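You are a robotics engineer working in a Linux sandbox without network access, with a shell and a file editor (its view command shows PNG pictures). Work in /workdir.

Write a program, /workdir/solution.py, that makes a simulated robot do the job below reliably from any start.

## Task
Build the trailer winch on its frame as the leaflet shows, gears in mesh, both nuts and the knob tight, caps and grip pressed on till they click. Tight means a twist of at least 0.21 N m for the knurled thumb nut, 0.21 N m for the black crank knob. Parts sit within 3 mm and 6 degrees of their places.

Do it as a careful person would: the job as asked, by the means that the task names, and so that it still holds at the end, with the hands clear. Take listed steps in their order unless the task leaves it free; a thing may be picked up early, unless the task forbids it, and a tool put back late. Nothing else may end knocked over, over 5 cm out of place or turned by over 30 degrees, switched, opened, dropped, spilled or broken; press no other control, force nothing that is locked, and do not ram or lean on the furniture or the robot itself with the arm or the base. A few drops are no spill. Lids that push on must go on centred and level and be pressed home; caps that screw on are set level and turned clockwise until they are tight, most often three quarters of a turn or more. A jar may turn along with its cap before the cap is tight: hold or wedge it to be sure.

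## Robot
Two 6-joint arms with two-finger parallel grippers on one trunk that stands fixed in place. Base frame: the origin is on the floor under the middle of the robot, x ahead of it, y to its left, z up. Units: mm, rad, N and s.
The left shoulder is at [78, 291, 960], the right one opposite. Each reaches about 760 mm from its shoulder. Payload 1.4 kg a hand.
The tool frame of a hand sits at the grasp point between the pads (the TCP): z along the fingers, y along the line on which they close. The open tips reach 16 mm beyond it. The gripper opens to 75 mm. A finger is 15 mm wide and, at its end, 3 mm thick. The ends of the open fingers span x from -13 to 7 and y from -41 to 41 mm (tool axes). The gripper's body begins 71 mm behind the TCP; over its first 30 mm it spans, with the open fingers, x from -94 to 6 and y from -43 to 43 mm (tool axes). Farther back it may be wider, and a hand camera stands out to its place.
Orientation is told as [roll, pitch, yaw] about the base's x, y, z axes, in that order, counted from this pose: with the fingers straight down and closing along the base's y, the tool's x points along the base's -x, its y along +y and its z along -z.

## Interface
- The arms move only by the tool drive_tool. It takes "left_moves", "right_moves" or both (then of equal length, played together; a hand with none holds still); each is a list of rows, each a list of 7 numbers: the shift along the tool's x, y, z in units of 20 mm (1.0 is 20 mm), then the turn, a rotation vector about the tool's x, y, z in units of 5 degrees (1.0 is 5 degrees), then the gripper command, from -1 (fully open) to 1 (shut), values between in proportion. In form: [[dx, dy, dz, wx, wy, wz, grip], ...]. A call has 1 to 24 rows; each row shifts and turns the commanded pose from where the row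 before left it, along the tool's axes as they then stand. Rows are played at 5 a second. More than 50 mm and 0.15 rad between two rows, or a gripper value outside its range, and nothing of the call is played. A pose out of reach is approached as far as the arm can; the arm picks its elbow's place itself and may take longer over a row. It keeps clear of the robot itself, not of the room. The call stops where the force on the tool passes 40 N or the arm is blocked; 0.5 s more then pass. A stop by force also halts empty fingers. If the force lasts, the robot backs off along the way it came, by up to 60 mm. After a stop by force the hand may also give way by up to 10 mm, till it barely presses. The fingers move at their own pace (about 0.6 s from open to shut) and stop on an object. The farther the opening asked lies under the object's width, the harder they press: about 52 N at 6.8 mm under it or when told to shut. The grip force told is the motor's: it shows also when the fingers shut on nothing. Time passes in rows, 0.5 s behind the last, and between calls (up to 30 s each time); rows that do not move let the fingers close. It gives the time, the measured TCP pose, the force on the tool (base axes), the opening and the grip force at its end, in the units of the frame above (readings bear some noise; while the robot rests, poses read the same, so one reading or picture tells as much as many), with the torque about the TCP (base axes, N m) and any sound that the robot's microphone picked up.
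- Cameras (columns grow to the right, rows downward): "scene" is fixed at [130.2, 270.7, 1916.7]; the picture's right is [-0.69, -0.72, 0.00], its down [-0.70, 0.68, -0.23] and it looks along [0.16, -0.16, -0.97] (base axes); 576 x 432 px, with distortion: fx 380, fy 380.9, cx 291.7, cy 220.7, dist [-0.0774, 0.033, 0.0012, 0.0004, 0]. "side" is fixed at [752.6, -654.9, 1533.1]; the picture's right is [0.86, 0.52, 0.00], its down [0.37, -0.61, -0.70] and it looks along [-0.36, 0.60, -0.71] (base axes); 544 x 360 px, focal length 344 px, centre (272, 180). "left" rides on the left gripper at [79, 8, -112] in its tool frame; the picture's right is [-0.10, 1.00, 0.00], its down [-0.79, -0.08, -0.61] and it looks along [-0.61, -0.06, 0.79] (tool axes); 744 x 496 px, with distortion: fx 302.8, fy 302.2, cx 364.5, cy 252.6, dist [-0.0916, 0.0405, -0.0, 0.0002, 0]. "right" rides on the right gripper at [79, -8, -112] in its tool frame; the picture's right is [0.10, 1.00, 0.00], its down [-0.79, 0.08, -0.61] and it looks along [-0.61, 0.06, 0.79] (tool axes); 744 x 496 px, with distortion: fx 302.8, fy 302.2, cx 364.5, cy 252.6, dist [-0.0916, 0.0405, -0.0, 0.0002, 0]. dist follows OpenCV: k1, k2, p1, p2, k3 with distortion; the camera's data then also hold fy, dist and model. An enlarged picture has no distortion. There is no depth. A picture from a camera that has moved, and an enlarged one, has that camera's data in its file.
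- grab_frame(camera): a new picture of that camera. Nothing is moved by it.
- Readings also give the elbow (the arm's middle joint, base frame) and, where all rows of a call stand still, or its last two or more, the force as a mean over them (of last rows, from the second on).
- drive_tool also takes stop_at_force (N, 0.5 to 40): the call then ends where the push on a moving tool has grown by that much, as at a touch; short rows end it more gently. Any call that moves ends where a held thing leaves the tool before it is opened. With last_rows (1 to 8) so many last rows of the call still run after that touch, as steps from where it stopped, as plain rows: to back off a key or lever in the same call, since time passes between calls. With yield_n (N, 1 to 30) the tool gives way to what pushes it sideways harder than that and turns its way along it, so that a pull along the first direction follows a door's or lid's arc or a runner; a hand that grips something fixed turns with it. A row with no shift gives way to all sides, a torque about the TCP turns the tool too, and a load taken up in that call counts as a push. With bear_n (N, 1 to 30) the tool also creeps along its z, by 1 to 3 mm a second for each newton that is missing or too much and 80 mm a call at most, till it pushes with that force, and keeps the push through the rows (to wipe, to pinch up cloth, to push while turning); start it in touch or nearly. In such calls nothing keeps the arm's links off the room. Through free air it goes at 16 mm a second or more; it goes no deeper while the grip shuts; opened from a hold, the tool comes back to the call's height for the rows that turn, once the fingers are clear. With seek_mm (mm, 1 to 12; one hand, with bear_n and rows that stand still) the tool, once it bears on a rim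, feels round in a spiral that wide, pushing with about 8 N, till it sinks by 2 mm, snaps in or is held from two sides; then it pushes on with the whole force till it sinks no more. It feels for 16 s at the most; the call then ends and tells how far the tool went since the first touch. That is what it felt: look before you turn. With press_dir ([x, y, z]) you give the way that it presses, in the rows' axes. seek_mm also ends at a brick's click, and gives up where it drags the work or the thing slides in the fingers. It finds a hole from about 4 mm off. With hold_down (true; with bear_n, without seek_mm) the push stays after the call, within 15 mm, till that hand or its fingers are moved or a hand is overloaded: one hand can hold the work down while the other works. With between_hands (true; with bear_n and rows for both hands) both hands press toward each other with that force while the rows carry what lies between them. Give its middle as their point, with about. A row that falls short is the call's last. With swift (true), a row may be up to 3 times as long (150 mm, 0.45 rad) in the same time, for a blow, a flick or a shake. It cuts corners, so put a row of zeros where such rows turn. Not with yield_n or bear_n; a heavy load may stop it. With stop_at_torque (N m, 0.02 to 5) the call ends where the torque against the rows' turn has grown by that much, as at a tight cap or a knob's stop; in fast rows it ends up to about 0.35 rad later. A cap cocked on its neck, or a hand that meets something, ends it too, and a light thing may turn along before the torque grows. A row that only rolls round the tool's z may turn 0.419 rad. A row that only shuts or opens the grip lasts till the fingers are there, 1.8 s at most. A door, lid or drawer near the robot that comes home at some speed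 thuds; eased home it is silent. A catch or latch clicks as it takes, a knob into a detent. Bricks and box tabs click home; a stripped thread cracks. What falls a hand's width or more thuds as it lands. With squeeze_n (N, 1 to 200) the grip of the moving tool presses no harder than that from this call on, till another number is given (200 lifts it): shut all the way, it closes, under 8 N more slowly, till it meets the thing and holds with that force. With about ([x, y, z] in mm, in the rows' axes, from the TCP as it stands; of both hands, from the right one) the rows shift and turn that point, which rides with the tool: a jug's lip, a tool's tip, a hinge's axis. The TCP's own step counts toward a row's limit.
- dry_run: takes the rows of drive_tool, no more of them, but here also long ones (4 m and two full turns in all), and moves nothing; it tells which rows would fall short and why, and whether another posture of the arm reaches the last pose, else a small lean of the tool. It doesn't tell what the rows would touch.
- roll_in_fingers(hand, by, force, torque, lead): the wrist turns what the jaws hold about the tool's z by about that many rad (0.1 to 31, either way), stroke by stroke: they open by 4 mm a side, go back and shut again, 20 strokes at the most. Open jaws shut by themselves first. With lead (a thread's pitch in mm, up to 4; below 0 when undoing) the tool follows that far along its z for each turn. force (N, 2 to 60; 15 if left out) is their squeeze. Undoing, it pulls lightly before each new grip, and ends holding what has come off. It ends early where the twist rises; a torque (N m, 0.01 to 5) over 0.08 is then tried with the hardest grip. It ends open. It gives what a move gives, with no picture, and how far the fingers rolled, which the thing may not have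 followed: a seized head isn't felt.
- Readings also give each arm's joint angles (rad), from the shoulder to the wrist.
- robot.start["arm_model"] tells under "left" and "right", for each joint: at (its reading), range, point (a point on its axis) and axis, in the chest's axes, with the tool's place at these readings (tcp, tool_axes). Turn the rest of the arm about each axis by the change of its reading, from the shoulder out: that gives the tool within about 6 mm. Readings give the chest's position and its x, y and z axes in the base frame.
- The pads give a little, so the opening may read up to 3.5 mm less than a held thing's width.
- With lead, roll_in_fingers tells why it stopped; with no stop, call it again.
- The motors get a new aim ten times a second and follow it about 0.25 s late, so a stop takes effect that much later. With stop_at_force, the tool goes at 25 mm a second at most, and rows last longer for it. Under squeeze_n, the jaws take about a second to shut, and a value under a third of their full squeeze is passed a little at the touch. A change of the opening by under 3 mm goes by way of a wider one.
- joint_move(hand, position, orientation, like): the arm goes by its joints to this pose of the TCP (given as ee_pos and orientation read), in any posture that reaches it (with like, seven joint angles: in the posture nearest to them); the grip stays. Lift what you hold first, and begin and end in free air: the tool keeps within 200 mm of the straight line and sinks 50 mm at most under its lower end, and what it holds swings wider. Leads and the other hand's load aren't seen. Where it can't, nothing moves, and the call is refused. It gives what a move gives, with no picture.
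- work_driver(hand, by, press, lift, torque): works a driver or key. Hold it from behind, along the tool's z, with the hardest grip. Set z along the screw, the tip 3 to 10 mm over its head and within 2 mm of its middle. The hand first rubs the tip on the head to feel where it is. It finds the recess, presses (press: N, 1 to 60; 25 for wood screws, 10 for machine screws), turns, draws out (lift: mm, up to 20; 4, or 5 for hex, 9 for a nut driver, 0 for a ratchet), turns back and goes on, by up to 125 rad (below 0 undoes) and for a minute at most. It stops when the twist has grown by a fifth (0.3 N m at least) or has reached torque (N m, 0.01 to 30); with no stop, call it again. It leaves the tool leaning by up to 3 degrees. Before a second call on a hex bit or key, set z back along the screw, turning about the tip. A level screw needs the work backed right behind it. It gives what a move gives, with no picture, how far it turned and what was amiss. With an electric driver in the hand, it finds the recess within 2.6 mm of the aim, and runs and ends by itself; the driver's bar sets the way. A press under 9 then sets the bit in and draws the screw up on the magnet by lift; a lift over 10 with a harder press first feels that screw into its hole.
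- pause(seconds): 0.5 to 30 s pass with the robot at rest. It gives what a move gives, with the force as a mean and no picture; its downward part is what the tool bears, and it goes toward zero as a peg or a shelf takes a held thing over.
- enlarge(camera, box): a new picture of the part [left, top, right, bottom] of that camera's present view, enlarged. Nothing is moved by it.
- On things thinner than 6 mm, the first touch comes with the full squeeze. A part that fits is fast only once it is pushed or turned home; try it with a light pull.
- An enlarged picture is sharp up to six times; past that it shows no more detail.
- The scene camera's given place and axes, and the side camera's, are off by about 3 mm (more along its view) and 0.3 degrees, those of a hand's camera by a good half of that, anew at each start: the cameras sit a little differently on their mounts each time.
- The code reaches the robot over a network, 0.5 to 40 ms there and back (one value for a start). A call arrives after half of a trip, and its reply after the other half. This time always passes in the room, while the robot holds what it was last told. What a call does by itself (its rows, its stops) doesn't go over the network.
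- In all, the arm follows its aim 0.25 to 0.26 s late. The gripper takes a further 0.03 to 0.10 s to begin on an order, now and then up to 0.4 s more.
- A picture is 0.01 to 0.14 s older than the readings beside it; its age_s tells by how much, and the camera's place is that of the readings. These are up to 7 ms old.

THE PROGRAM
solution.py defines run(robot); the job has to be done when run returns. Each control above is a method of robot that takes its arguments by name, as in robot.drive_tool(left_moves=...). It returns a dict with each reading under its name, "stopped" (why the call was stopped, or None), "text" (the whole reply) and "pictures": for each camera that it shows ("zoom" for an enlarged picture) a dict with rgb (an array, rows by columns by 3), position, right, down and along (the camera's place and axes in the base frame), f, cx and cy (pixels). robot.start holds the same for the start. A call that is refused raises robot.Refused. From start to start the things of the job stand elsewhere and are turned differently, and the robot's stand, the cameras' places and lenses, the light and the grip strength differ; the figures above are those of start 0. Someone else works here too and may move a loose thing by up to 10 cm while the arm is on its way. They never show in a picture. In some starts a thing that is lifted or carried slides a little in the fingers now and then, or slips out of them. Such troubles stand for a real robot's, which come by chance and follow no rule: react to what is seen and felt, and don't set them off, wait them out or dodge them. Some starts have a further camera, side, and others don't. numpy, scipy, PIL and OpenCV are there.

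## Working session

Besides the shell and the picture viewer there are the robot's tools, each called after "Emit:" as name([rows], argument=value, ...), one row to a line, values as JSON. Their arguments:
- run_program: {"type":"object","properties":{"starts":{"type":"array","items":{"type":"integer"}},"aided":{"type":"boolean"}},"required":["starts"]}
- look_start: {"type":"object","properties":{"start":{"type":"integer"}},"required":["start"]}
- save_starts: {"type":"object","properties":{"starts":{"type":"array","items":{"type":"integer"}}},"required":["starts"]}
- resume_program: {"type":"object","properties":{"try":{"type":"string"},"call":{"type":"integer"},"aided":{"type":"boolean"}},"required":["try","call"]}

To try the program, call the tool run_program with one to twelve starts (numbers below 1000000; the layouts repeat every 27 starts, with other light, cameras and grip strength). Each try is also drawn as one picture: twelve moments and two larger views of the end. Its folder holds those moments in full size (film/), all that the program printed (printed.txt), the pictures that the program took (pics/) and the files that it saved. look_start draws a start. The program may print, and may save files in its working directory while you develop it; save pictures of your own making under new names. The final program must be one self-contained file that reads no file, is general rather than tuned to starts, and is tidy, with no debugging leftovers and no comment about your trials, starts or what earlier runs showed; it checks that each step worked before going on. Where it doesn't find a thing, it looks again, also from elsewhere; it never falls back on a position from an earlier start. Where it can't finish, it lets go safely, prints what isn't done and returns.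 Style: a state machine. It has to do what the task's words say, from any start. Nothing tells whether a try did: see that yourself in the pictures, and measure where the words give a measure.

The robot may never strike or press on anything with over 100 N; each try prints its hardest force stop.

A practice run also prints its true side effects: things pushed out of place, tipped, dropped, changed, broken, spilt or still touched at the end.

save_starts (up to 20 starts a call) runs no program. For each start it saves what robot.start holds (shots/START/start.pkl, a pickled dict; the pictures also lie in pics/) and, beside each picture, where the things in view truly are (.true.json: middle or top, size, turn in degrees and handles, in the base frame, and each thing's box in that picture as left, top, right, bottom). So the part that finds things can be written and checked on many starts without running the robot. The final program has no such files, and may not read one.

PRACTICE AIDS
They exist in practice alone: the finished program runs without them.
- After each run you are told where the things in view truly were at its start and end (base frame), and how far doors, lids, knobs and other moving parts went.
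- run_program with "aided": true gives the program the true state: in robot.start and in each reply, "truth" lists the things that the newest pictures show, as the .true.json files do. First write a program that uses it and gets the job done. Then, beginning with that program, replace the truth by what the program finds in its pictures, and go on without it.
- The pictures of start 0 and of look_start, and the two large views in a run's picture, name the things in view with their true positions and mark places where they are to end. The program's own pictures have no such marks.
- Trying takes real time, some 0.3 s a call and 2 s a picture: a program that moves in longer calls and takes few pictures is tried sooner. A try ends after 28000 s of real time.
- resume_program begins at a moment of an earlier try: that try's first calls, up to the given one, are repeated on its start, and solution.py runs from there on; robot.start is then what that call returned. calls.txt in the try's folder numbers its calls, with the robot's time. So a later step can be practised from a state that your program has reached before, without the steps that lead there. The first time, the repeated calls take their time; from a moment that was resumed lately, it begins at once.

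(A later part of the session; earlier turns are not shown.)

```bash
cd /workdir && wc -l src/*.py dev/*.py && cat src/a_geometry.py src/b_shapes.py src/c_parts.py
```

```text
   144 src/a_geometry.py
   178 src/b_shapes.py
   177 src/c_parts.py
   215 src/d_vision.py
   136 src/e_survey.py
    64 src/f_tracker.py
   267 src/g_arm.py
   204 src/h_scene.py
   154 src/i_routes.py
   225 src/j_plans.py
    70 src/k_steps.py
   206 src/l_skills.py
   103 src/m_fastening.py
   133 src/n_main.py
    41 dev/arm0.py
    14 dev/c1.py
    36 dev/c2.py
    20 dev/c3.py
     5 dev/c4.py
    29 dev/cam.py
    15 dev/drv.py
     9 dev/ed.py
    42 dev/fake.py
    38 dev/fing.py
    17 dev/g1.py
    60 dev/hook.py
    39 dev/kin.py
    14 dev/leaf.py
    15 dev/m1.py
     9 dev/m2.py
    13 dev/m3.py
    10 dev/ortho.py
    13 dev/p1.py
    24 dev/p2.py
     8 dev/s1.py
    12 dev/sheet.py
    40 dev/shp.py
    30 dev/t1.py
     8 dev/t2.py
    23 dev/t3.py
    23 dev/t4.py
    18 dev/t5.py
    32 dev/t6.py
    15 dev/t7.py
     7 dev/t8.py
    32 dev/tune.py
    11 dev/util.py
  2998 total
"""Builds the trailer winch on its frame, step by step as the leaflet shows."""
import functools
import itertools
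from dataclasses import dataclass

import cv2
import numpy as np
from scipy.linalg import block_diag
from scipy.spatial import ConvexHull
from scipy.spatial.distance import cdist
from scipy.spatial.transform import Rotation

cv2.setNumThreads(1)

# ---------------------------------------------------------------- geometry
# Lengths are in mm, angles in rad, and a pose is a 4 x 4 matrix.

DEG = np.pi / 180
UP = np.array([0.0, 0.0, 1.0])
FINGERS_DOWN = np.diag([-1.0, 1.0, -1.0])
BENCH_Z = 740.0


def rx(a):
    c, s = np.cos(a), np.sin(a)
    return np.array([[1, 0, 0], [0, c, -s], [0, s, c]])


def ry(a):
    c, s = np.cos(a), np.sin(a)
    return np.array([[c, 0, s], [0, 1, 0], [-s, 0, c]])


def rz(a):
    c, s = np.cos(a), np.sin(a)
    return np.array([[c, -s, 0], [s, c, 0], [0, 0, 1]])


def rot(vector):
    return cv2.Rodrigues(np.array(vector, float))[0]


def rotvec(matrix):
    m = np.array(matrix[:3, :3])
    half = np.array([m[2, 1] - m[1, 2], m[0, 2] - m[2, 0], m[1, 0] - m[0, 1]]) / 2
    sine, cosine = np.linalg.norm(half), (np.trace(m) - 1) / 2
    if cosine < -0.9:
        return cv2.Rodrigues(m)[0].ravel()
    return half * (np.arctan2(sine, cosine) / sine if sine > 1e-12 else 1.0)


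def pose(position=(0, 0, 0), axes=None):
    out = np.eye(4)
    out[:3, 3] = position
    if axes is not None:
        out[:3, :3] = axes
    return out


def upright(x, y, z, yaw=0.0):
    return pose((x, y, z), rz(yaw))


def inv(p):
    return pose(-p[:3, :3].T @ p[:3, 3], p[:3, :3].T)


def apply(p, points):
    return np.asarray(points, float) @ p[:3, :3].T + p[:3, 3]


def shifted(p, by):
    return pose(by) @ p


def raised(p, height):
    return shifted(p, UP * height)


def turned(p, centre, axes):
    """The pose p after a turn about a point, both given in p's outer frame."""
    return pose(centre, axes) @ pose(-np.asarray(centre, float)) @ p


def nudge(step):
    """A small motion (shift, rotation vector) as a pose."""
    return pose(step[:3], rot(step[3:]))


def step_of(p):
    return np.r_[p[:3, 3], rotvec(p)]


def adjoint(p):
    """Maps a small motion in p's axes to the same motion in the outer frame."""
    out = np.zeros((6, 6))
    out[:3, :3] = out[3:, 3:] = p[:3, :3]
    out[:3, 3:] = np.cross(p[:3, 3], p[:3, :3].T).T
    return out


def spread(*deviations):
    return np.diag(np.square(deviations, dtype=float))


def between(a, b, share):
    return pose(a[:3, 3] + (b[:3, 3] - a[:3, 3]) * share,
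                a[:3, :3] @ rot(rotvec(inv(a) @ b) * share))


def yaw_of(p):
    return np.arctan2(p[1, 0] - p[0, 1], p[0, 0] + p[1, 1])


def bearing(v):
    return np.arctan2(v[1], v[0])


def lean_of(p):
    return np.arccos(np.clip(p[2, 2], -1, 1))


def wrap(angle, period=2 * np.pi):
    return (angle + period / 2) % period - period / 2


def norm(v):
    return np.linalg.norm(v, axis=-1)


def unit(v):
    return v / np.maximum(norm(v), 1e-9)[..., None]


def note(*what):  # DEV
    print(*what)  # DEV


def checkpoint(*what):  # DEV
    pass  # DEV


def show(*what):  # DEV
    pass  # DEV
from a_geometry import *


# ------------------------------------------------------------------ shapes

def polar(radii, angles, at=(0, 0)):
    return np.stack([radii * np.cos(angles), radii * np.sin(angles)], -1) + at


def circle(radius, at=(0, 0)):
    return polar(radius, np.arange(0, 360, 4) * DEG, at)


def hexagon(across):
    return polar(across / np.sqrt(3), np.arange(30, 390, 60) * DEG)


def rounded(length, width, radius=0.0, at=(0, 0)):
    x, y = length / 2 - radius, width / 2 - radius
    arc = np.linspace(0, 90, 9 if radius else 1)
    return np.vstack([polar(radius, (arc + 90 * i) * DEG, corner) for i, corner
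                      in enumerate([(x, y), (-x, y), (-x, -y), (x, -y)])]) + at


def gear(count, tip, root, widths, phase=0.0):
    flank = list(zip(widths, (tip, (tip + root) / 2, root)))
    return toothed(count, [(-w, r) for w, r in flank[::-1]] + flank, phase)


def lobed(radius, depth):
    angles = np.arange(0, 360, 3) * DEG
    return polar(radius - depth * (1 - np.sin(5 * angles)) / 2, angles)


def toothed(count, profile, phase=0.0):
    """An outline that repeats a profile of (share of the pitch, radius)."""
    share, radii = np.array(profile).T
    angles = (np.arange(count)[:, None] + share).ravel() * 2 * np.pi / count
    return polar(np.tile(radii, count), angles + phase)


class Shape:
    """The edges that a camera sees on a thing, and the solids that it fills."""

    def __init__(self, spacing=0.7):
        self.spacing = spacing
        self.rims = np.zeros((0, 4, 3))   # point, direction, normals of the two faces
        self.flanks = np.zeros((0, 4))    # point on a rod's axis, radius
        self.rods = np.zeros((0, 5))      # x, y, radius, foot, top
        self.boxes = np.zeros((0, 6))     # low corner, high corner
        self.hulls = []                   # planes of convex bodies that only hide things
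        self.patches = []                 # colour, points on a top face that has it

    def rim(self, outline, z, face=1):
        """A level edge round an anticlockwise outline, on a top (1) or an underside (-1)."""
        corners = np.c_[outline, np.full(len(outline), z)]
        legs = np.roll(corners, -1, 0) - corners
        run = np.r_[0, np.cumsum(norm(legs))]
        at = np.arange(self.spacing / 2, run[-1], self.spacing)
        leg = np.searchsorted(run, at) - 1
        way = unit(legs)[leg]
        new = [corners[leg] + way * (at - run[leg])[:, None], way,
               np.cross(way, UP), np.tile(face * UP, (len(at), 1))]
        self.rims = np.vstack([self.rims, np.stack(new, 1)])
        return self

    def wire(self, *corners):
        for a, b in itertools.pairwise(np.array(corners, float)):
            points = np.linspace(a, b, int(norm(b - a) / self.spacing) + 3)[1:-1]
            self.rims = np.vstack([self.rims, [[p, unit(b - a), UP, -UP] for p in points]])
        return self

    def prism(self, outline, foot, top):
        walls = np.cross(unit(np.c_[np.roll(outline, -1, 0) - outline, 0 * outline[:, 0]]), UP)
        for corner, before, after in zip(outline, np.roll(walls, 1, 0), walls):
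            if np.cross(before, after)[2] > 0 and before @ after < 0.6:
                self.rims = np.vstack([self.rims, [
                    [(*corner, z), UP, before, after]
                    for z in np.arange(foot + 0.8, top - 0.8, self.spacing)]])
        return self.rim(outline, foot, -1).rim(outline, top)

    def holes(self, z, *radii, at=(0, 0)):
        for radius in radii:
            self.rim(circle(radius, at), z)
        return self

    def paint(self, colour, outline, z):
        self.patches.append((colour, np.c_[outline, np.full(len(outline), z)][::3]))
        return self

    def flank(self, radius, foot, top, at=(0, 0)):
        new = [(*at, z, radius) for z in np.arange(foot + 0.8, top - 0.8, self.spacing)]
        self.flanks = np.vstack([self.flanks, *new])
        return self

    def core(self, radius, foot, top, at=(0, 0)):
        self.rods = np.vstack([self.rods, (*at, radius, foot, top)])
        return self

    def rod(self, radius, foot, top, at=(0, 0)):
        self.prism(circle(radius, at), foot, top)
        return self.flank(radius, foot, top, at).core(radius, foot, top, at)

    def pin(self, radius, foot, top, end, taper, at=(0, 0)):
        """A rod that narrows to the radius `end` over its last `taper` mm."""
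        self.rim(circle(radius, at), foot, -1).rim(circle(end, at), top)
        self.flank(radius, foot, top - taper, at).core(radius, foot, top - taper, at)
        return self.core(end, top - taper - 1, top, at)

    def box(self, low, high):
        self.boxes = np.vstack([self.boxes, (*low, *high)])
        return self

    def hull(self, corners):
        self.hulls.append(np.unique(ConvexHull(corners).equations.round(4), axis=0))
        return self

    def slab(self, length, width, radius, foot, top, at=(0, 0)):
        self.prism(rounded(length, width, radius, at), foot, top)
        for half in {(length / 2, width / 2 - radius), (length / 2 - radius, width / 2)}:
            self.box((*np.subtract(at, half), foot), (*np.add(at, half), top))
        return self

    def bounds(self):
        x, y, r, foot, top = self.rods.T
        solids = np.vstack([self.boxes, np.c_[x - r, y - r, foot, x + r, y + r, top]])
        return np.array([solids[:, :3].min(0), solids[:, 3:].max(0)])

    @property
    def height(self):
        return self.bounds[1, 2]

    def edges_from(self, eye):
        """Points and directions of all edges, with the rods' flanks as seen from there."""
        centre, radius = self.flanks[:, :3], self.flanks[:, 3:]
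        away = (eye - centre) * (1, 1, 0)
        share = np.minimum(radius / np.maximum(norm(away), 1e-6)[:, None], 1)
        base = centre + unit(away) * radius * share
        side = np.cross(UP, unit(away)) * radius * np.sqrt(1 - share ** 2)
        facing = np.sum(self.rims[:, 2:] * (eye - self.rims[:, :1]), 2).max(1) > 0
        return (np.vstack([self.rims[facing, 0], base + side, base - side]),
                np.vstack([self.rims[facing, 1], np.tile(UP, (2 * len(base), 1))]))

    def hides(self, points, eye, margin):
        """Which points lie behind the solids, these grown by the margin."""
        ray = eye - points
        ray[np.abs(ray) < 1e-6] = 1e-6
        hidden = np.zeros(len(points), bool)
        flat = np.sum(ray[:, :2] ** 2, 1)
        for x, y, radius, foot, top in self.rods:
            a = (foot - margin - points[:, 2]) / ray[:, 2]
            b = (top + margin - points[:, 2]) / ray[:, 2]
            enter, leave = np.maximum(np.minimum(a, b), 0), np.minimum(np.maximum(a, b), 1)
            off = points[:, :2] - (x, y)
            near = np.clip(-np.sum(off * ray[:, :2], 1) / flat, enter, leave)
            hidden |= (enter < leave) & (norm(off + ray[:, :2] * near[:, None]) < radius + margin)
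        for box in self.boxes:
            a, b = (box[:3] - margin - points) / ray, (box[3:] + margin - points) / ray
            enter = np.maximum(np.minimum(a, b).max(1), 0)
            hidden |= enter < np.minimum(np.maximum(a, b).min(1), 1)
        for planes in self.hulls:
            rate = ray @ planes[:, :3].T
            cut = -(points @ planes[:, :3].T + planes[:, 3] - 0.5) / rate
            hidden |= np.where(rate < 0, cut, 0).max(1).clip(0) < np.where(rate > 0, cut, 1).min(1)
        return hidden

    def distance(self, points):
        """How far each point lies outside the solids."""
        best = np.full(len(points), np.inf)
        for x, y, radius, foot, top in self.rods:
            out = np.c_[norm(points[:, :2] - (x, y)) - radius,
                        np.maximum(foot - points[:, 2], points[:, 2] - top)]
            best = np.minimum(best, norm(np.maximum(out, 0)) + np.minimum(out.max(1), 0))
        for box in self.boxes:
            out = np.maximum(box[:3] - points, points - box[3:])
            best = np.minimum(best, norm(np.maximum(out, 0)) + np.minimum(out.max(1), 0))
        return best
from b_shapes import *

# ------------------------------------------------------------------- parts
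# A thing's origin is at its foot, on the axis of its hole. The frame's lies on top of its
# plate, with x from the left stud to the right one.

FRAME_HEIGHT = 24.0
LEFT_STUD, AXLE, BEARING, RIGHT_STUD = (-105, 0), (-30, 0), (32.5, 0), (105, 0)
PAWL_POST, STOP_PIN = (72, -20), (52, -31)
CRANK_PIN = (115, 0)
STAND_PEGS = ((-28, 0), (28, 0))


def frame_shape():
    s = Shape(1.0).slab(270, 120, 3, -FRAME_HEIGHT, -4).slab(249.8, 113.9, 12, -4, 0)
    s.rim(rounded(55, 14, 0, (62, 40)), 0.3).holes(0, 7.25, at=BEARING)
    for screw in itertools.product((-110, 110), (-44, 44)):
        s.holes(1.5, 4.4, at=screw)
    for stud in (LEFT_STUD, RIGHT_STUD):
        s.pin(4, 0, 84.7, 2.5, 3, stud)
    s.pin(6, 0, 83.5, 4.8, 1.2, AXLE).pin(3, 0, 19.3, 2.2, 0.8, STOP_PIN)
    s.pin(8, 0, 11.7, 7.3, 0.8, PAWL_POST).pin(4, 11.7, 29.6, 3, 1.2, PAWL_POST)
    return s.paint("white", rounded(230, 104, 20), 0)


def drum_shape():
    s = Shape().prism(gear(40, 52.5, 47, (0.08, 0.205, 0.32)), 0, 8).core(47, 0, 8)
    s.rod(27, 8, 51).holes(51, 10.7, 7.15)
    return s.paint("brass", circle(41), 8).paint("blue", circle(19), 51)


def shaft_shape():
    s = Shape().rod(7, 0, 16).prism(gear(10, 15, 9.4, (0.05, 0.19, 0.3), 90 * DEG), 16, 26)
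    s.core(9.4, 16, 26).prism(hexagon(15), 26, 37).core(7.5, 26, 37).rod(7, 37, 110)
    return s.prism(hexagon(10), 110, 119).core(5, 110, 119).pin(3.75, 119, 130, 2.5, 1.5)


def ring_shape():
    s = Shape().prism(toothed(12, [(0, 18), (0.06, 14.6)]), 0, 10).core(14.6, 0, 10)
    return s.rim(hexagon(16.3), 10).paint("black", circle(12), 10)


def pawl_shape():
    outline = np.vstack([polar(9, np.linspace(-129.5, 129.5, 60) * DEG), (-34.9, 1), (-34.9, -1)])
    s = Shape().prism(outline, 0, 10).core(9, 0, 10).holes(10, 4.55)
    for x, half in ((-14, 5), (-22, 3.4), (-29, 2), (-34.5, 0.9)):
        s.box((x, -half, 0), (0, half, 10))
    return s.paint("red", np.vstack([circle(6.8), rounded(18, 2, 1, (-17, 0))]), 10)


def plate_shape():
    s = Shape(1.0).slab(250, 48, 12, 0, 4)
    for at, radius in ((LEFT_STUD, 4.5), (AXLE, 6.3), (BEARING, 9.85), (RIGHT_STUD, 4.5)):
        s.holes(4, radius, at=at)
    return s.paint("white", rounded(230, 36, 15), 4)


def crank_shape():
    outline = rounded(138.3, 26, 6.3, (56.15, 0))
    outline[:, 1] -= 2.9 * np.sign(outline[:, 1]) * (outline[:, 0] > 50)
    s = Shape().prism(outline, 0, 10).rim(hexagon(10.6), 10).pin(5, 10, 50, 4.2, 1, CRANK_PIN)
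    s.box((-11, -11.3, 0), (50, 11.3, 10)).box((40, -9.6, 0), (122, 9.6, 10))
    return s.paint("white", rounded(85, 10, 5, (55, 0)), 10)


def nut_shape():
    s = Shape().core(9.5, 0, 5).rim(circle(14.2), 5.2, -1).flank(14.3, 5, 13).core(14, 5, 12.6)
    s.holes(12.8, 14.2).core(13.2, 5, 14).holes(14, 4.95)
    return s.paint("brass", circle(9), 14)


def knob_shape():
    s = Shape().core(8.3, 0, 5).rim(lobed(17, 3), 5, -1).rim(lobed(16.3, 3), 15.8)
    for lobe in polar(11, np.arange(18, 360, 72) * DEG):
        s.flank(6, 5, 15, lobe).core(5.9, 5, 15, lobe)
    s.core(13, 5, 16).holes(16, 8.45, 4.55)
    return s.paint("black", circle(11), 16).paint("brass", circle(6.6), 16)


def stand_shape():
    s = Shape(1.0).slab(100, 40, 0, 0, 6)
    for peg in STAND_PEGS:
        s.core(9, 6, 19, peg).pin(5.1, 19, 25.2, 4, 1, peg)
    return s.paint("wood", rounded(10, 30, 5), 6)


def rack_shape():
    s = Shape(1.0).box((-67, -10, 0), (67, 10, 6))
    return s.slab(12, 80, 0, 0, 14, (-67, 0)).slab(12, 80, 0, 0, 14, (67, 0))


def leaflet_shape():
    s = Shape()
    for z in range(0, 300, 30):
        s.box((-220, 0.45 * z - 2, z), (220, 250, z + 30))
    return s


# A finger's cross-sections in tool axes: z, least x and thickness.
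FINGER = np.array([(16, -5, 3.2), (4, -16, 4.8), (-11, -29, 7.5), (-25, -42, 12.5), (-39, -60, 17.5),
                   (-50, -96, 22.5), (-66, -96, 23)], float)


def finger_shape(side):
    s = Shape()
    for wire in (((-41.7, 1.57, -24.8), (-16.2, -0.13, 3.2)), ((-3.4, 0, 15.95), (4.6, 0, 15.95)),
                 ((6.6, 0.3, 14.85), (6.6, 2.4, 14.85)), ((6.1, 4.78, 4.2), (6.1, 7.44, -10.8)),
                 ((6.1, 8.1, -12.8), (6.1, 13.1, -24.8))):
        s.wire(*np.multiply(wire, (1, side, 1)))
    for sections in (FINGER[:3], FINGER[2:5], FINGER[4:]):
        s.hull([(x, side * y, z) for z, back, thick in sections for x in (back, 7) for y in (0, thick)])
    return s


def palm_shape():
    s = Shape().box((-95, -44, -91), (7, 44, -66)).core(32, -200, -91, (-44, 0))
    return s.box((68, -25, -142), (104, 25, -104)).box((0, -16, -130), (70, 16, -100))


SHAPES = {
    "finger": finger_shape(1),
    "thumb": finger_shape(-1),
    "palm": palm_shape(),
    "frame": frame_shape(),
    "washer": Shape().rod(16, 0, 2.5).holes(2.5, 7.15).paint("white", circle(11.5), 2.5),
    "drum": drum_shape(),
    "cheek": Shape().rod(40, 0, 1.8).rod(12.85, 1.8, 12).holes(12, 7.1)
                    .paint("brass", circle(30), 1.8),
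    "shaft": shaft_shape(),
    "ring": ring_shape(),
    "pawl": pawl_shape(),
    "yellow cap": Shape().pin(8, 0, 11.6, 7.35, 1.5).paint("yellow", circle(4), 11.6),
    "tube": Shape().rod(9.5, 0, 70).holes(70, 4.6).paint("white", circle(7), 70),
    "plate": plate_shape(),
    "bush": Shape().rod(8.8, 0, 3.85).rod(13.5, 3.85, 12.6).holes(12.6, 7)
                   .paint("bronze", circle(10.2), 12.6),
    "nut": nut_shape(),
    "blue cap": Shape().pin(11, 0, 13.4, 10.4, 1.5).paint("blue", circle(6), 13.4),
    "crank": crank_shape(),
    "knob": knob_shape(),
    "grip": Shape().pin(12.5, 0, 62, 10.6, 3).paint("black", circle(6), 62),
    "stand": stand_shape(),
    "rack": rack_shape(),
    "block": Shape(1.0).slab(50, 50, 0, 0, 20).paint("wood", circle(20), 20),
    "leaflet": leaflet_shape(),
    "trunk": Shape().box((-200, -420, 0), (165, 420, 930)),
}
# The turn after which a thing looks the same again; the others are round.
PERIODS = {kind: degrees * DEG for kind, degrees in dict(
    frame=360, drum=9, shaft=180, ring=60, pawl=360, plate=360, crank=360, knob=72,
    stand=180, rack=180, block=90).items()}


@dataclass(eq=False)
class Thing:
    kind: str
    local: np.ndarray         # its pose on its carrier
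    carrier: object = None    # an arm, another thing, or None for the bench

    @property
    def shape(self):
        return SHAPES[self.kind]

    @property
    def pose(self):
        return self.local if self.carrier is None else self.carrier.pose @ self.local

    @property
    def at(self):
        return self.pose[:3, 3]

    def slopes(self):
        """How it moves in the base frame with each of its unknowns."""
        return adjoint(self.pose)

    def correct(self, step):
        self.local = self.local @ nudge(step)
```

```bash
cd /workdir && cat src/g_arm.py src/h_scene.py
```

```text
from f_tracker import *

# -------------------------------------------------------------------- arms
# The six joints: swing, shoulder, elbow, wrist pitch, wrist yaw, roll.

SIDES = {"left": 1, "right": -1}
LINKS = np.array([264.0, 252.24, 74.0])
ELBOW_KINK = 0.24017
WRIST_TO_TCP = np.array([44.0, 0.0, 166.3])
JOINT_AXES = np.array([(0, 0, 1), (0, 1, 0), (0, 1, 0), (0, 1, 0), (-1, 0, 0), (0, 0, 1)], float)
JOINT_LOW = np.array([-2.0, -0.9, 0.3, -1.536, -1.536, -2.059])
JOINT_HIGH = np.array([2.0, 2.059, 2.7, 1.536, 1.536, 2.059])
# Each link's mass in kg, and where it lies from the link's joint.
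MASSES = ((1.2, (0, 0, 132)), (1.0, (0, 0, 126)), (0.45, (0, 0, 37)), (0.4, (0, 0, 20)),
          (0.6, (0, 0, 80)))
STIFFNESS = np.array([80, 80, 80, 10, 10, 10]) * 1e3    # N mm to a rad
FRICTION = np.array([7, 16, 13, 12, 12, 8]) * 1e-3       # as dead bands
FULL_OPENING = 75.0
# An arm's errors: joint offsets, bending under weight, shift and lean of its foot, link lengths,
# and what is left at the tool in the present posture.
OFFSETS, BENDING, FOOT, LENGTHS, REST = np.split(np.arange(24), [6, 10, 15, 18])
REST_DOUBT = spread(0.4, 0.4, 0.4, 0.002, 0.002, 0.002)
ARM_DOUBT = block_diag(spread(0.6, 0.8, 1.0, 3.5, 2.8, 3.0) * DEG ** 2,
                       spread(0.3, 2, 3, 6) * 1e-6, spread(20, 12, 7, 0.014, 0.014),
                       spread(1, 1, 1), REST_DOUBT)


def chain(q, links=LINKS):
    """The poses of the six joints and of the tool, from the arm's foot."""
    frames = [pose(axes=rz(q[0]))]
    for shift, axes in (((20, 0, 0), ry(q[1])), ((0, 0, links[0]), ry(q[2] - ELBOW_KINK)),
                        ((0, 0, links[1]), ry(q[3] + ELBOW_KINK)), ((0, 0, links[2]), rx(-q[4])),
                        (0, rz(q[5])), (WRIST_TO_TCP, None)):
        frames.append(frames[-1] @ pose(shift, axes))
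    return np.array(frames)


def joints_for(tool, links=LINKS):
    """The joint angles for a tool pose from the foot; the elbow is overbent if out of reach."""
    wrist = apply(tool, -WRIST_TO_TCP)
    swing = bearing(wrist)
    axes = rz(-swing) @ tool[:3, :3]
    pitch, yaw = np.arctan2(axes[0, 2], axes[2, 2]) % (2 * np.pi), np.arcsin(axes[1, 2].clip(-1, 1))
    roll = bearing((rx(yaw) @ ry(-pitch) @ axes)[:, 0])
    out = np.hypot(*wrist[:2]) - 20 - links[2] * np.sin(pitch)
    up = wrist[2] - links[2] * np.cos(pitch)
    cosine = (out ** 2 + up ** 2 - links[0] ** 2 - links[1] ** 2) / (2 * links[0] * links[1])
    bend = np.arccos(np.clip(cosine, -1, 1))
    shoulder = np.arctan2(out, up) - np.arctan2(np.sin(bend), links[0] / links[1] + np.cos(bend))
    elbow = bend + ELBOW_KINK
    return np.array([swing, shoulder, elbow, pitch - shoulder - elbow, yaw, roll])


def jacobian(frames, point):
    axes = np.einsum("nij,nj->ni", frames[:6, :3, :3], JOINT_AXES)
    return np.hstack([np.cross(axes, point - frames[:6, :3, 3]), axes]).T


def weight_torques(frames):
    """What the arm's own weight puts on each joint, in N m."""
    axes = np.einsum("nij,nj->ni", frames[:6, :3, :3], JOINT_AXES)
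    torques = np.zeros(6)
    for link, (mass, centre) in enumerate(MASSES, 1):
        lever = apply(frames[link], centre) - frames[:6, :3, 3]
        moment = lever[:, 0] * axes[:, 1] - lever[:, 1] * axes[:, 0]
        torques[:link + 1] += 9.81e-3 * mass * moment[:link + 1]
    return torques


def leeway(q):
    """How far the joints are from their limits."""
    return min((q - JOINT_LOW).min(), (JOINT_HIGH - q).min())


def tool_axes(heading, tilt):
    """Fingers that close level and lean from straight down toward the heading."""
    return rz(heading) @ ry(-tilt) @ FINGERS_DOWN


class Stopped(Exception):
    """The arm has run into something."""


class Arm:
    def __init__(self, robot, hand, tracker):
        self.robot, self.hand, self.tracker = robot, hand, tracker
        self.side = SIDES[hand]
        self.foot = pose((60, 300 * self.side, 960))
        self.carrier = self.held = self.partner = None
        self.errors = np.zeros(len(ARM_DOUBT))
        self.errors[[1, *BENDING]] = -0.01, 0.0011, 0.0, 0.008, 0.01
        self.sag = np.zeros(6)
        self.lift, self.load_point = 0.0, np.zeros(3)    # the upward force it is to exert, and where
        self.opening, self.squeeze = FULL_OPENING, 200
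        self.q = None
        self.read(robot.start)
        self.command, self.aim = self.reading, self.q
        self.eye = Thing("camera", np.eye(4), self)
        self.lens = View(robot.start["pictures"][hand])
        self.mount = inv(self.reading) @ self.lens.camera
        tracker.enter(self, ARM_DOUBT)
        tracker.enter(self.eye, spread(1.7, 1.7, 1.7, 0.003, 0.003, 0.003))
        tracker.measure(tracker.slopes(self, None, pose(self.at))[:3],
                        self.reading[:3, 3] - self.at, spread(10, 10, 8))

    # -- where it is

    def read(self, reply):
        self.width = reply[f"{self.hand}_grip_width"]
        self.force = np.array(reply[f"{self.hand}_contact_force"])
        self.torque = np.array(reply[f"{self.hand}_torque"])
        roll, pitch, yaw = reply[f"{self.hand}_orientation"]
        self.observe(pose(reply[f"{self.hand}_ee_pos"], rz(yaw) @ ry(pitch) @ rx(roll) @ FINGERS_DOWN))

    def observe(self, reading):
        self.reading = reading
        q = joints_for(inv(self.foot) @ reading)
        if self.q is not None:
            kept = np.exp(-norm(q - self.q) / 0.5)
            self.errors[REST] *= kept
            self.tracker.fade(self.tracker.slots[self][REST], kept, (1 - kept ** 2) * REST_DOUBT)
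        self.q, self._slopes = q, None
        self.correct(0)

    def correct(self, step):
        self.errors = self.errors + step
        self.pose = self.frames(self.q)[-1]
        self.at = self.pose[:3, 3]

    def gripper(self, tool=None, width=None):
        tool = self.pose if tool is None else tool
        half = (self.width if width is None else width) / 2
        return [Thing("finger", tool @ pose((0, half, 0))), Thing("thumb", tool @ pose((0, -half, 0))),
                Thing("palm", tool)]

    def slopes(self):
        if self._slopes is None:
            probes = np.sqrt(ARM_DOUBT) * 1e-3
            self._slopes = np.stack([
                step_of(self.frames(self.q, self.errors + d)[-1] @ inv(self.pose)) / d.max()
                for d in probes], 1)
        return self._slopes

    def true_foot(self, errors):
        return self.foot @ nudge(np.r_[errors[FOOT], 0])

    @staticmethod
    def joint_errors(q, errors):
        return errors[OFFSETS] + np.r_[0, errors[BENDING], 0] * weight_torques(chain(q))

    def frames(self, q, errors=None):
        """Where the joints and the tool truly are when the joints read so."""
        errors = self.errors if errors is None else errors
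        frames = self.true_foot(errors) @ chain(q + self.joint_errors(q, errors),
                                                LINKS + errors[LENGTHS])
        frames[-1] = frames[-1] @ nudge(errors[REST])
        return frames

    def solve(self, tool):
        """What the joints read with the tool truly there; None if it is out of reach."""
        q = joints_for(inv(self.true_foot(self.errors)) @ tool @ inv(nudge(self.errors[REST])),
                       LINKS + self.errors[LENGTHS])
        if q[2] <= ELBOW_KINK or leeway(q) < -0.15:
            return None
        q = q - self.joint_errors(q - self.errors[OFFSETS], self.errors)
        return q if leeway(q) > 0.01 else None

    def solve_near(self, tool):
        """The joints for that pose, drawn in toward the foot as far as is needed to reach it."""
        inward = unit((self.foot[:3, 3] - tool[:3, 3]) * (1, 1, 0))
        for distance in np.arange(0, 20) ** 2:
            q = self.solve(shifted(tool, inward * distance))
            if q is not None:
                return q
        return None

    # -- how it moves

    def command_for(self, q):
        """The pose to command, so that the soft joints rest at these angles under their load."""
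        frames = chain(q)
        give = jacobian(frames, apply(frames[-1], self.load_point))[2] * self.lift / STIFFNESS
        return self.foot @ chain(np.clip(q - self.sag + give, JOINT_LOW, JOINT_HIGH))[-1]

    def rows_for(self, path):
        """One row to each of these joint angles, or more where the step is long; and their poses."""
        poses, grip = [self.command], 1 - 2 * self.opening / FULL_OPENING
        for goal in map(self.command_for, path):
            start = poses[-1]
            step = step_of(inv(start) @ goal)
            count = int(max(norm(step[:3]) / 48, norm(step[3:]) / 0.145)) + 1
            poses += [between(start, goal, (k + 1) / count) for k in range(count)]
        rows = [[*step_of(inv(a) @ b) / np.repeat([20, 5 * DEG], 3), grip]
                for a, b in itertools.pairwise(poses)]
        return np.array(rows).tolist(), poses[1:]

    def play(self, path):
        """Commands these joint angles; gives what the robot had to tell."""
        (rows, poses), told = self.rows_for(path), ""
        for first in range(0, len(rows), 24):
            reply = self.robot.drive_tool(**{f"{self.hand}_moves": rows[first:first + 24]},
                                          squeeze_n=self.squeeze)
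            self.read(reply)
            self.partner.read(reply)
            told += reply["text"]
            if reply["stopped"] or "out of reach" in reply["text"]:
                self.command, self.aim = self.reading, self.q
                raise Stopped(reply["stopped"] or "out of reach")
        self.command, self.aim = poses[-1], path[-1]
        return told

    def follow(self, path):
        """Goes through these joint angles, each moving joint led by its dead band."""
        led, stuck, sense = [], self.q, np.zeros(6)
        for q in path:
            moving = np.abs(q - stuck) > 1.5e-3
            sense, stuck = np.where(moving, np.sign(q - stuck), sense), np.where(moving, q, stuck)
            led.append(q + 0.8 * FRICTION * sense)
        self.play([*led, led[-1]])
        self.aim = self.q

    def line(self, goal, stride):
        """The joint angles along the tool's straight way to that pose."""
        step = step_of(inv(self.pose) @ goal)
        count = int(max(norm(step[:3]) / stride, norm(step[3:]) / 0.1)) + 1
        path = [self.solve_near(between(self.pose, goal, (k + 1) / count)) for k in range(count)]
        return [q for q in path if q is not None] or [self.q]

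    def slide(self, goal, stride=12.0):
        self.follow(self.line(goal, stride))

    def shiver(self, q, rows=10):
        """A dying shiver, after which friction leaves the joints nearly where they are told."""
        swing = FRICTION * (1, 1, -1, 1, 1, 1)
        self.play([q + swing * (-1) ** (k + 1) * size
                   for k, size in enumerate(np.linspace(1.7, 0.7, rows))] + [q])

    def settle(self, goal, point=(0, 0, 0), above=0.0, within=0.7):
        """Comes to rest in free air where sinking by `above` would bring the point to its goal."""
        q, place = self.solve_near(goal), apply(goal, point)
        way = jacobian(self.frames(q), place)[:3, 1]
        q[1] += above / way[2]
        for attempt in range(6):
            off = apply(self.pose, point) - place
            miss = norm(off - way * off[2] / way[2])
            note("  settle", np.round((self.q - q) * 1e3, 1), "miss %.1f dz %.1f" % (miss, off[2] - above), np.round(self.sag * 1e3))
            turn = norm(rotvec(inv(goal) @ self.pose))
            if max(miss, 0.6 * abs(off[2] - above), 50 * turn) < within * max(1, 0.4 * attempt):
                break
            self.shiver(q)
            self.sag += 0.7 * np.clip(self.q - q, -0.02, 0.02)
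            self.sag = self.sag.clip(-0.04, 0.04)

    def sink(self, depth, slack=1.0):
        """Lowers the tool by the shoulder alone, which keeps what settle has gained."""
        shoulder, level = np.eye(6)[1], self.at[2] - depth
        q = self.q - shoulder * depth / jacobian(self.frames(self.q), self.at)[2, 1]
        for lead in (0.8, 1.05, 1.3):
            self.play([q + shoulder * FRICTION * lead] * 2)
            note("  sink", round(depth, 1), "left %.1f" % (self.at[2] - level))
            if self.at[2] < level + slack:
                break
        self.aim = self.q

    def grip(self, opening, squeeze=200):
        self.opening, self.squeeze = np.clip(opening, 0, FULL_OPENING), squeeze
        self.play([self.aim])
from g_arm import *

# ------------------------------------------------------------------- scene

FOOT_HEIGHTS = {"frame": FRAME_HEIGHT, "plate": 14.0, "washer": 19.0, "shaft": 4.0}
PAIRS = ("washer", "nut", "tube")
ENOUGH = 0.2    # the support from which a thing counts as seen


def standing_doubt(kind, shift):
    """The doubt about a thing that stands upright within about that shift of its place."""
    turn = shift / np.ptp(SHAPES[kind].bounds[:, 0]) if kind in PERIODS else 1e-3
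    return spread(shift, shift, 0.15, 0.001, 0.001, turn)


def corners_of(thing):
    return apply(thing.pose, list(itertools.product(*thing.shape.bounds.T)))


def sight_floor(view, points):
    """A pivot on the line of sight to these points, and the errors that one picture leaves there."""
    centre = points.mean(0)
    sight = centre - view.camera[:3, 3]
    across = unit(np.cross(view.camera[:3, 1], sight))
    pivot = pose(centre, np.c_[across, np.cross(unit(sight), across), unit(sight)])
    size = np.sqrt(np.mean(norm(points - centre) ** 2))
    error = np.hypot(0.12, 0.25 * norm(sight) / view.focal[0])
    return pivot, spread(1, 1, 0.7 * norm(sight) / size, 1.5 / size, 1.5 / size, 1 / size) * error ** 2


class Scene:
    """What is known of the bench and the arms, and the looking that keeps it true."""

    def __init__(self, robot):
        self.robot = robot
        self.tracker = Tracker()
        self.arms = [Arm(robot, hand, self.tracker) for hand in SIDES]
        self.arms[1].partner, self.arms[0].partner = self.arms
        self.things = []
        self.leaflet = self.corners = None

    def all(self, *kinds):
        return [thing for thing in self.things if thing.kind in kinds]

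    def one(self, kind):
        return self.all(kind)[0]

    def add(self, thing, doubt):
        self.things.append(thing)
        self.tracker.enter(thing, doubt)

    def obstacles(self, *left_out):
        fixed = [self.leaflet, Thing("trunk", np.eye(4))]
        return [thing for thing in self.things + fixed if thing and thing not in left_out]

    def screens(self):
        """All that may hide something from a camera."""
        return self.things + [piece for arm in self.arms for piece in arm.gripper()]

    # -- the camera overhead

    def overhead(self):
        whole = View(self.robot.grab_frame(camera="scene")["pictures"]["scene"])
        ground = np.mgrid[200:841:20, -560:801:20, 740:801:60].reshape(3, -1).T
        at = whole.pixels(ground)
        at, size = at[whole.inside(at, 0)], whole.size // 4
        low, tiles = np.floor(at.min(0)), []
        for cell in np.unique((at - low) // (size - 4), axis=0):
            corner = np.clip(low + cell * (size - 4) - 2, 0, whole.size - size)
            tiles.append(self.enlarge("scene", np.r_[corner, corner + size]))
        return overhead_map(whole, tiles)

    def enlarge(self, camera, box):
        reply = self.robot.enlarge(camera=camera, box=[int(edge) for edge in box])
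        return View(reply["pictures"]["zoom"])

    def survey(self):
        """Finds what has not been found yet; tells which kinds are still missing."""
        view = self.overhead()
        free, self.corners, self.leaflet = find_bench(view)
        missing = []
        for thing in self.things:
            cover(view, free, thing)
        for kind in MARKS:
            wanted = 1 + (kind in PAIRS) - len(self.all(kind))
            foot = BENCH_Z + FOOT_HEIGHTS.get(kind, 0)
            found = find(view, kind, free, foot, wanted) if wanted else []
            for thing in found:
                self.add(thing, standing_doubt(kind, 1.3))
                cover(view, free, thing)
            missing += [kind] * (wanted - len(found))
        if not missing and not self.all("stand"):
            self.add_holders()
        return missing

    def add_holders(self):
        """Adds what follows from the things found: the holders, and the shaft in its block."""
        a, b = (washer.at for washer in self.all("washer"))
        stand = upright(*(a + b)[:2] / 2, BENCH_Z, bearing(a - b))
        self.add(Thing("stand", stand), standing_doubt("stand", 1.5))
        rack = raised(self.one("plate").pose, -FOOT_HEIGHTS["plate"])
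        self.add(Thing("rack", rack), standing_doubt("rack", 2.0))
        shaft = Thing("shaft", pose(UP * FOOT_HEIGHTS["shaft"]), self.one("block"))
        self.add(shaft, spread(0.4, 0.4, 0.3, 0.01, 0.01, 0.01))

    # -- the cameras on the hands

    def picture(self, arm, points=None):
        """A hand's picture, enlarged round these points; and its camera's pose on the eye."""
        view, lens = None, arm.lens
        if points is not None:
            at = lens.lens(apply(inv(arm.eye.pose @ arm.mount), points)).clip(0, lens.size)
            half = lens.size * np.clip(((np.ptp(at, axis=0) + 16) / lens.size).max(), 1 / 6, 1) / 2
            middle = np.clip((at.min(0) + at.max(0)) / 2, half, lens.size - half)
            if half[0] < 0.35 * lens.size[0]:
                view = self.enlarge(arm.hand, np.r_[middle - half, middle + half])
        view = view or View(self.robot.grab_frame(camera=arm.hand)["pictures"][arm.hand])
        arm.observe(view.camera @ inv(arm.mount))
        view.eye, view.mount = arm.eye, arm.mount
        view.screens = [t for t in self.screens() if t.kind != "palm" or norm(t.at - arm.at) > 1]
        return self.aimed(view)

    @staticmethod
    def aimed(view):
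        view.camera = view.eye.pose @ view.mount
        return view

    def match(self, view, things, extra=None):
        """Fits the things, as one body, to the picture. Gives the support and what to accept."""
        points, ways, _ = self.aimed(view).edges_of(things, view.screens)
        if len(points) < 12:
            return 0.0, None
        pivot, floor = sight_floor(view, points)
        slopes = np.mean([self.tracker.slopes(thing, view.eye, pivot) for thing in things], 0)
        doubt = self.tracker.expect(slopes) + floor * len(things)
        if extra is not None:
            carry = adjoint(inv(pivot) @ things[0].pose)
            doubt = doubt + carry @ extra @ carry.T
        fit = align(view, points, ways, pivot, doubt, search(view, points, ways, pivot, doubt))
        oddness = fit.step @ np.linalg.solve(doubt, fit.step)
        note("   fit", [t.kind for t in things][:2], len(points), "sup %.2f odd %.1f" % (fit.support, oddness),
             fit.step * (1, 1, 1, 57.3, 57.3, 57.3), "wide" if extra is not None else "")
        return fit.support - 0.002 * oddness, (slopes, fit.step, doubt, fit.spread)

    def sight(self, view, thing, extra=None):
        """Updates on the thing if it shows; `extra` is how far it may have moved unnoticed."""
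        support, finding = self.match(view, [thing])
        if extra is not None:
            wider, other = self.match(view, [thing], extra)
            if wider > max(ENOUGH, 1.12 * support + 0.02):
                self.tracker.loosen(thing, extra)
                self.tracker.accept(*other)
                self.tracker.loosen(thing, extra / 16)
                support, finding = self.match(view, [thing])
        if support > ENOUGH:
            self.tracker.accept(*finding)
        return support

    def find_turn(self, view, thing):
        """Turns the thing's model about its axis until it fits the picture best."""
        period, start = PERIODS[thing.kind], thing.pose
        count = int(period / (12 * DEG)) + 1
        self.tracker.loosen(thing, spread(0, 0, 0, 0, 0, period / count / 3))
        tries = []
        for yaw in np.arange(count) * period / count:
            self.tracker.hand_over(thing, thing.carrier, start @ pose(axes=rz(wrap(yaw, period))))
            tries.append((self.match(view, [thing])[0], thing.pose))
        self.tracker.hand_over(thing, thing.carrier, max(tries, key=lambda t: t[0])[1])

    def look_at(self, arm, thing, extra=None, any_turn=False):
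        view = self.picture(arm, corners_of(thing))
        if any_turn:
            self.find_turn(view, thing)
        support = self.sight(view, thing, extra)
        show(self.aimed(view), [thing])  # DEV
        return support > ENOUGH

    def look_around(self, arm, together=False):
        """Takes the arm's bearings from all that stands in its wide view."""
        view = self.picture(arm)
        standing = [t for t in self.things if t.carrier is None and t.kind not in ("rack", "shaft")]
        if together:
            support, finding = self.match(view, standing)
            if support > 0.5 * ENOUGH:
                self.tracker.accept(*finding)
        owner = self.aimed(view).edges_of(standing, view.screens)[2]
        counts = np.bincount(owner, minlength=len(standing))
        supports = {standing[i]: self.sight(view, standing[i]) for i in np.argsort(-counts) if counts[i] > 30}
        show(self.aimed(view), standing)  # DEV
        return supports

    def look_at_fingers(self, arm):
        """Learns how the camera sits on its hand."""
        fingers = arm.gripper()[:2]
        edges = [(apply(f.pose, f.shape.rims[:, 0]), f.shape.rims[:, 1] @ f.pose[:3, :3].T) for f in fingers]
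        points, ways = (np.vstack(part) for part in zip(*edges))
        view = self.picture(arm, points)
        pivot, floor = sight_floor(view, points)
        slopes = self.tracker.slopes(arm, arm.eye, pivot)
        doubt = self.tracker.expect(slopes) + floor
        fit = align(view, points, ways, pivot, doubt, search(view, points, ways, pivot, doubt))
        note("fingers", arm.hand, fit.support, fit.step)
        if fit.support > ENOUGH:
            self.tracker.accept(slopes, fit.step, doubt, fit.spread)
```

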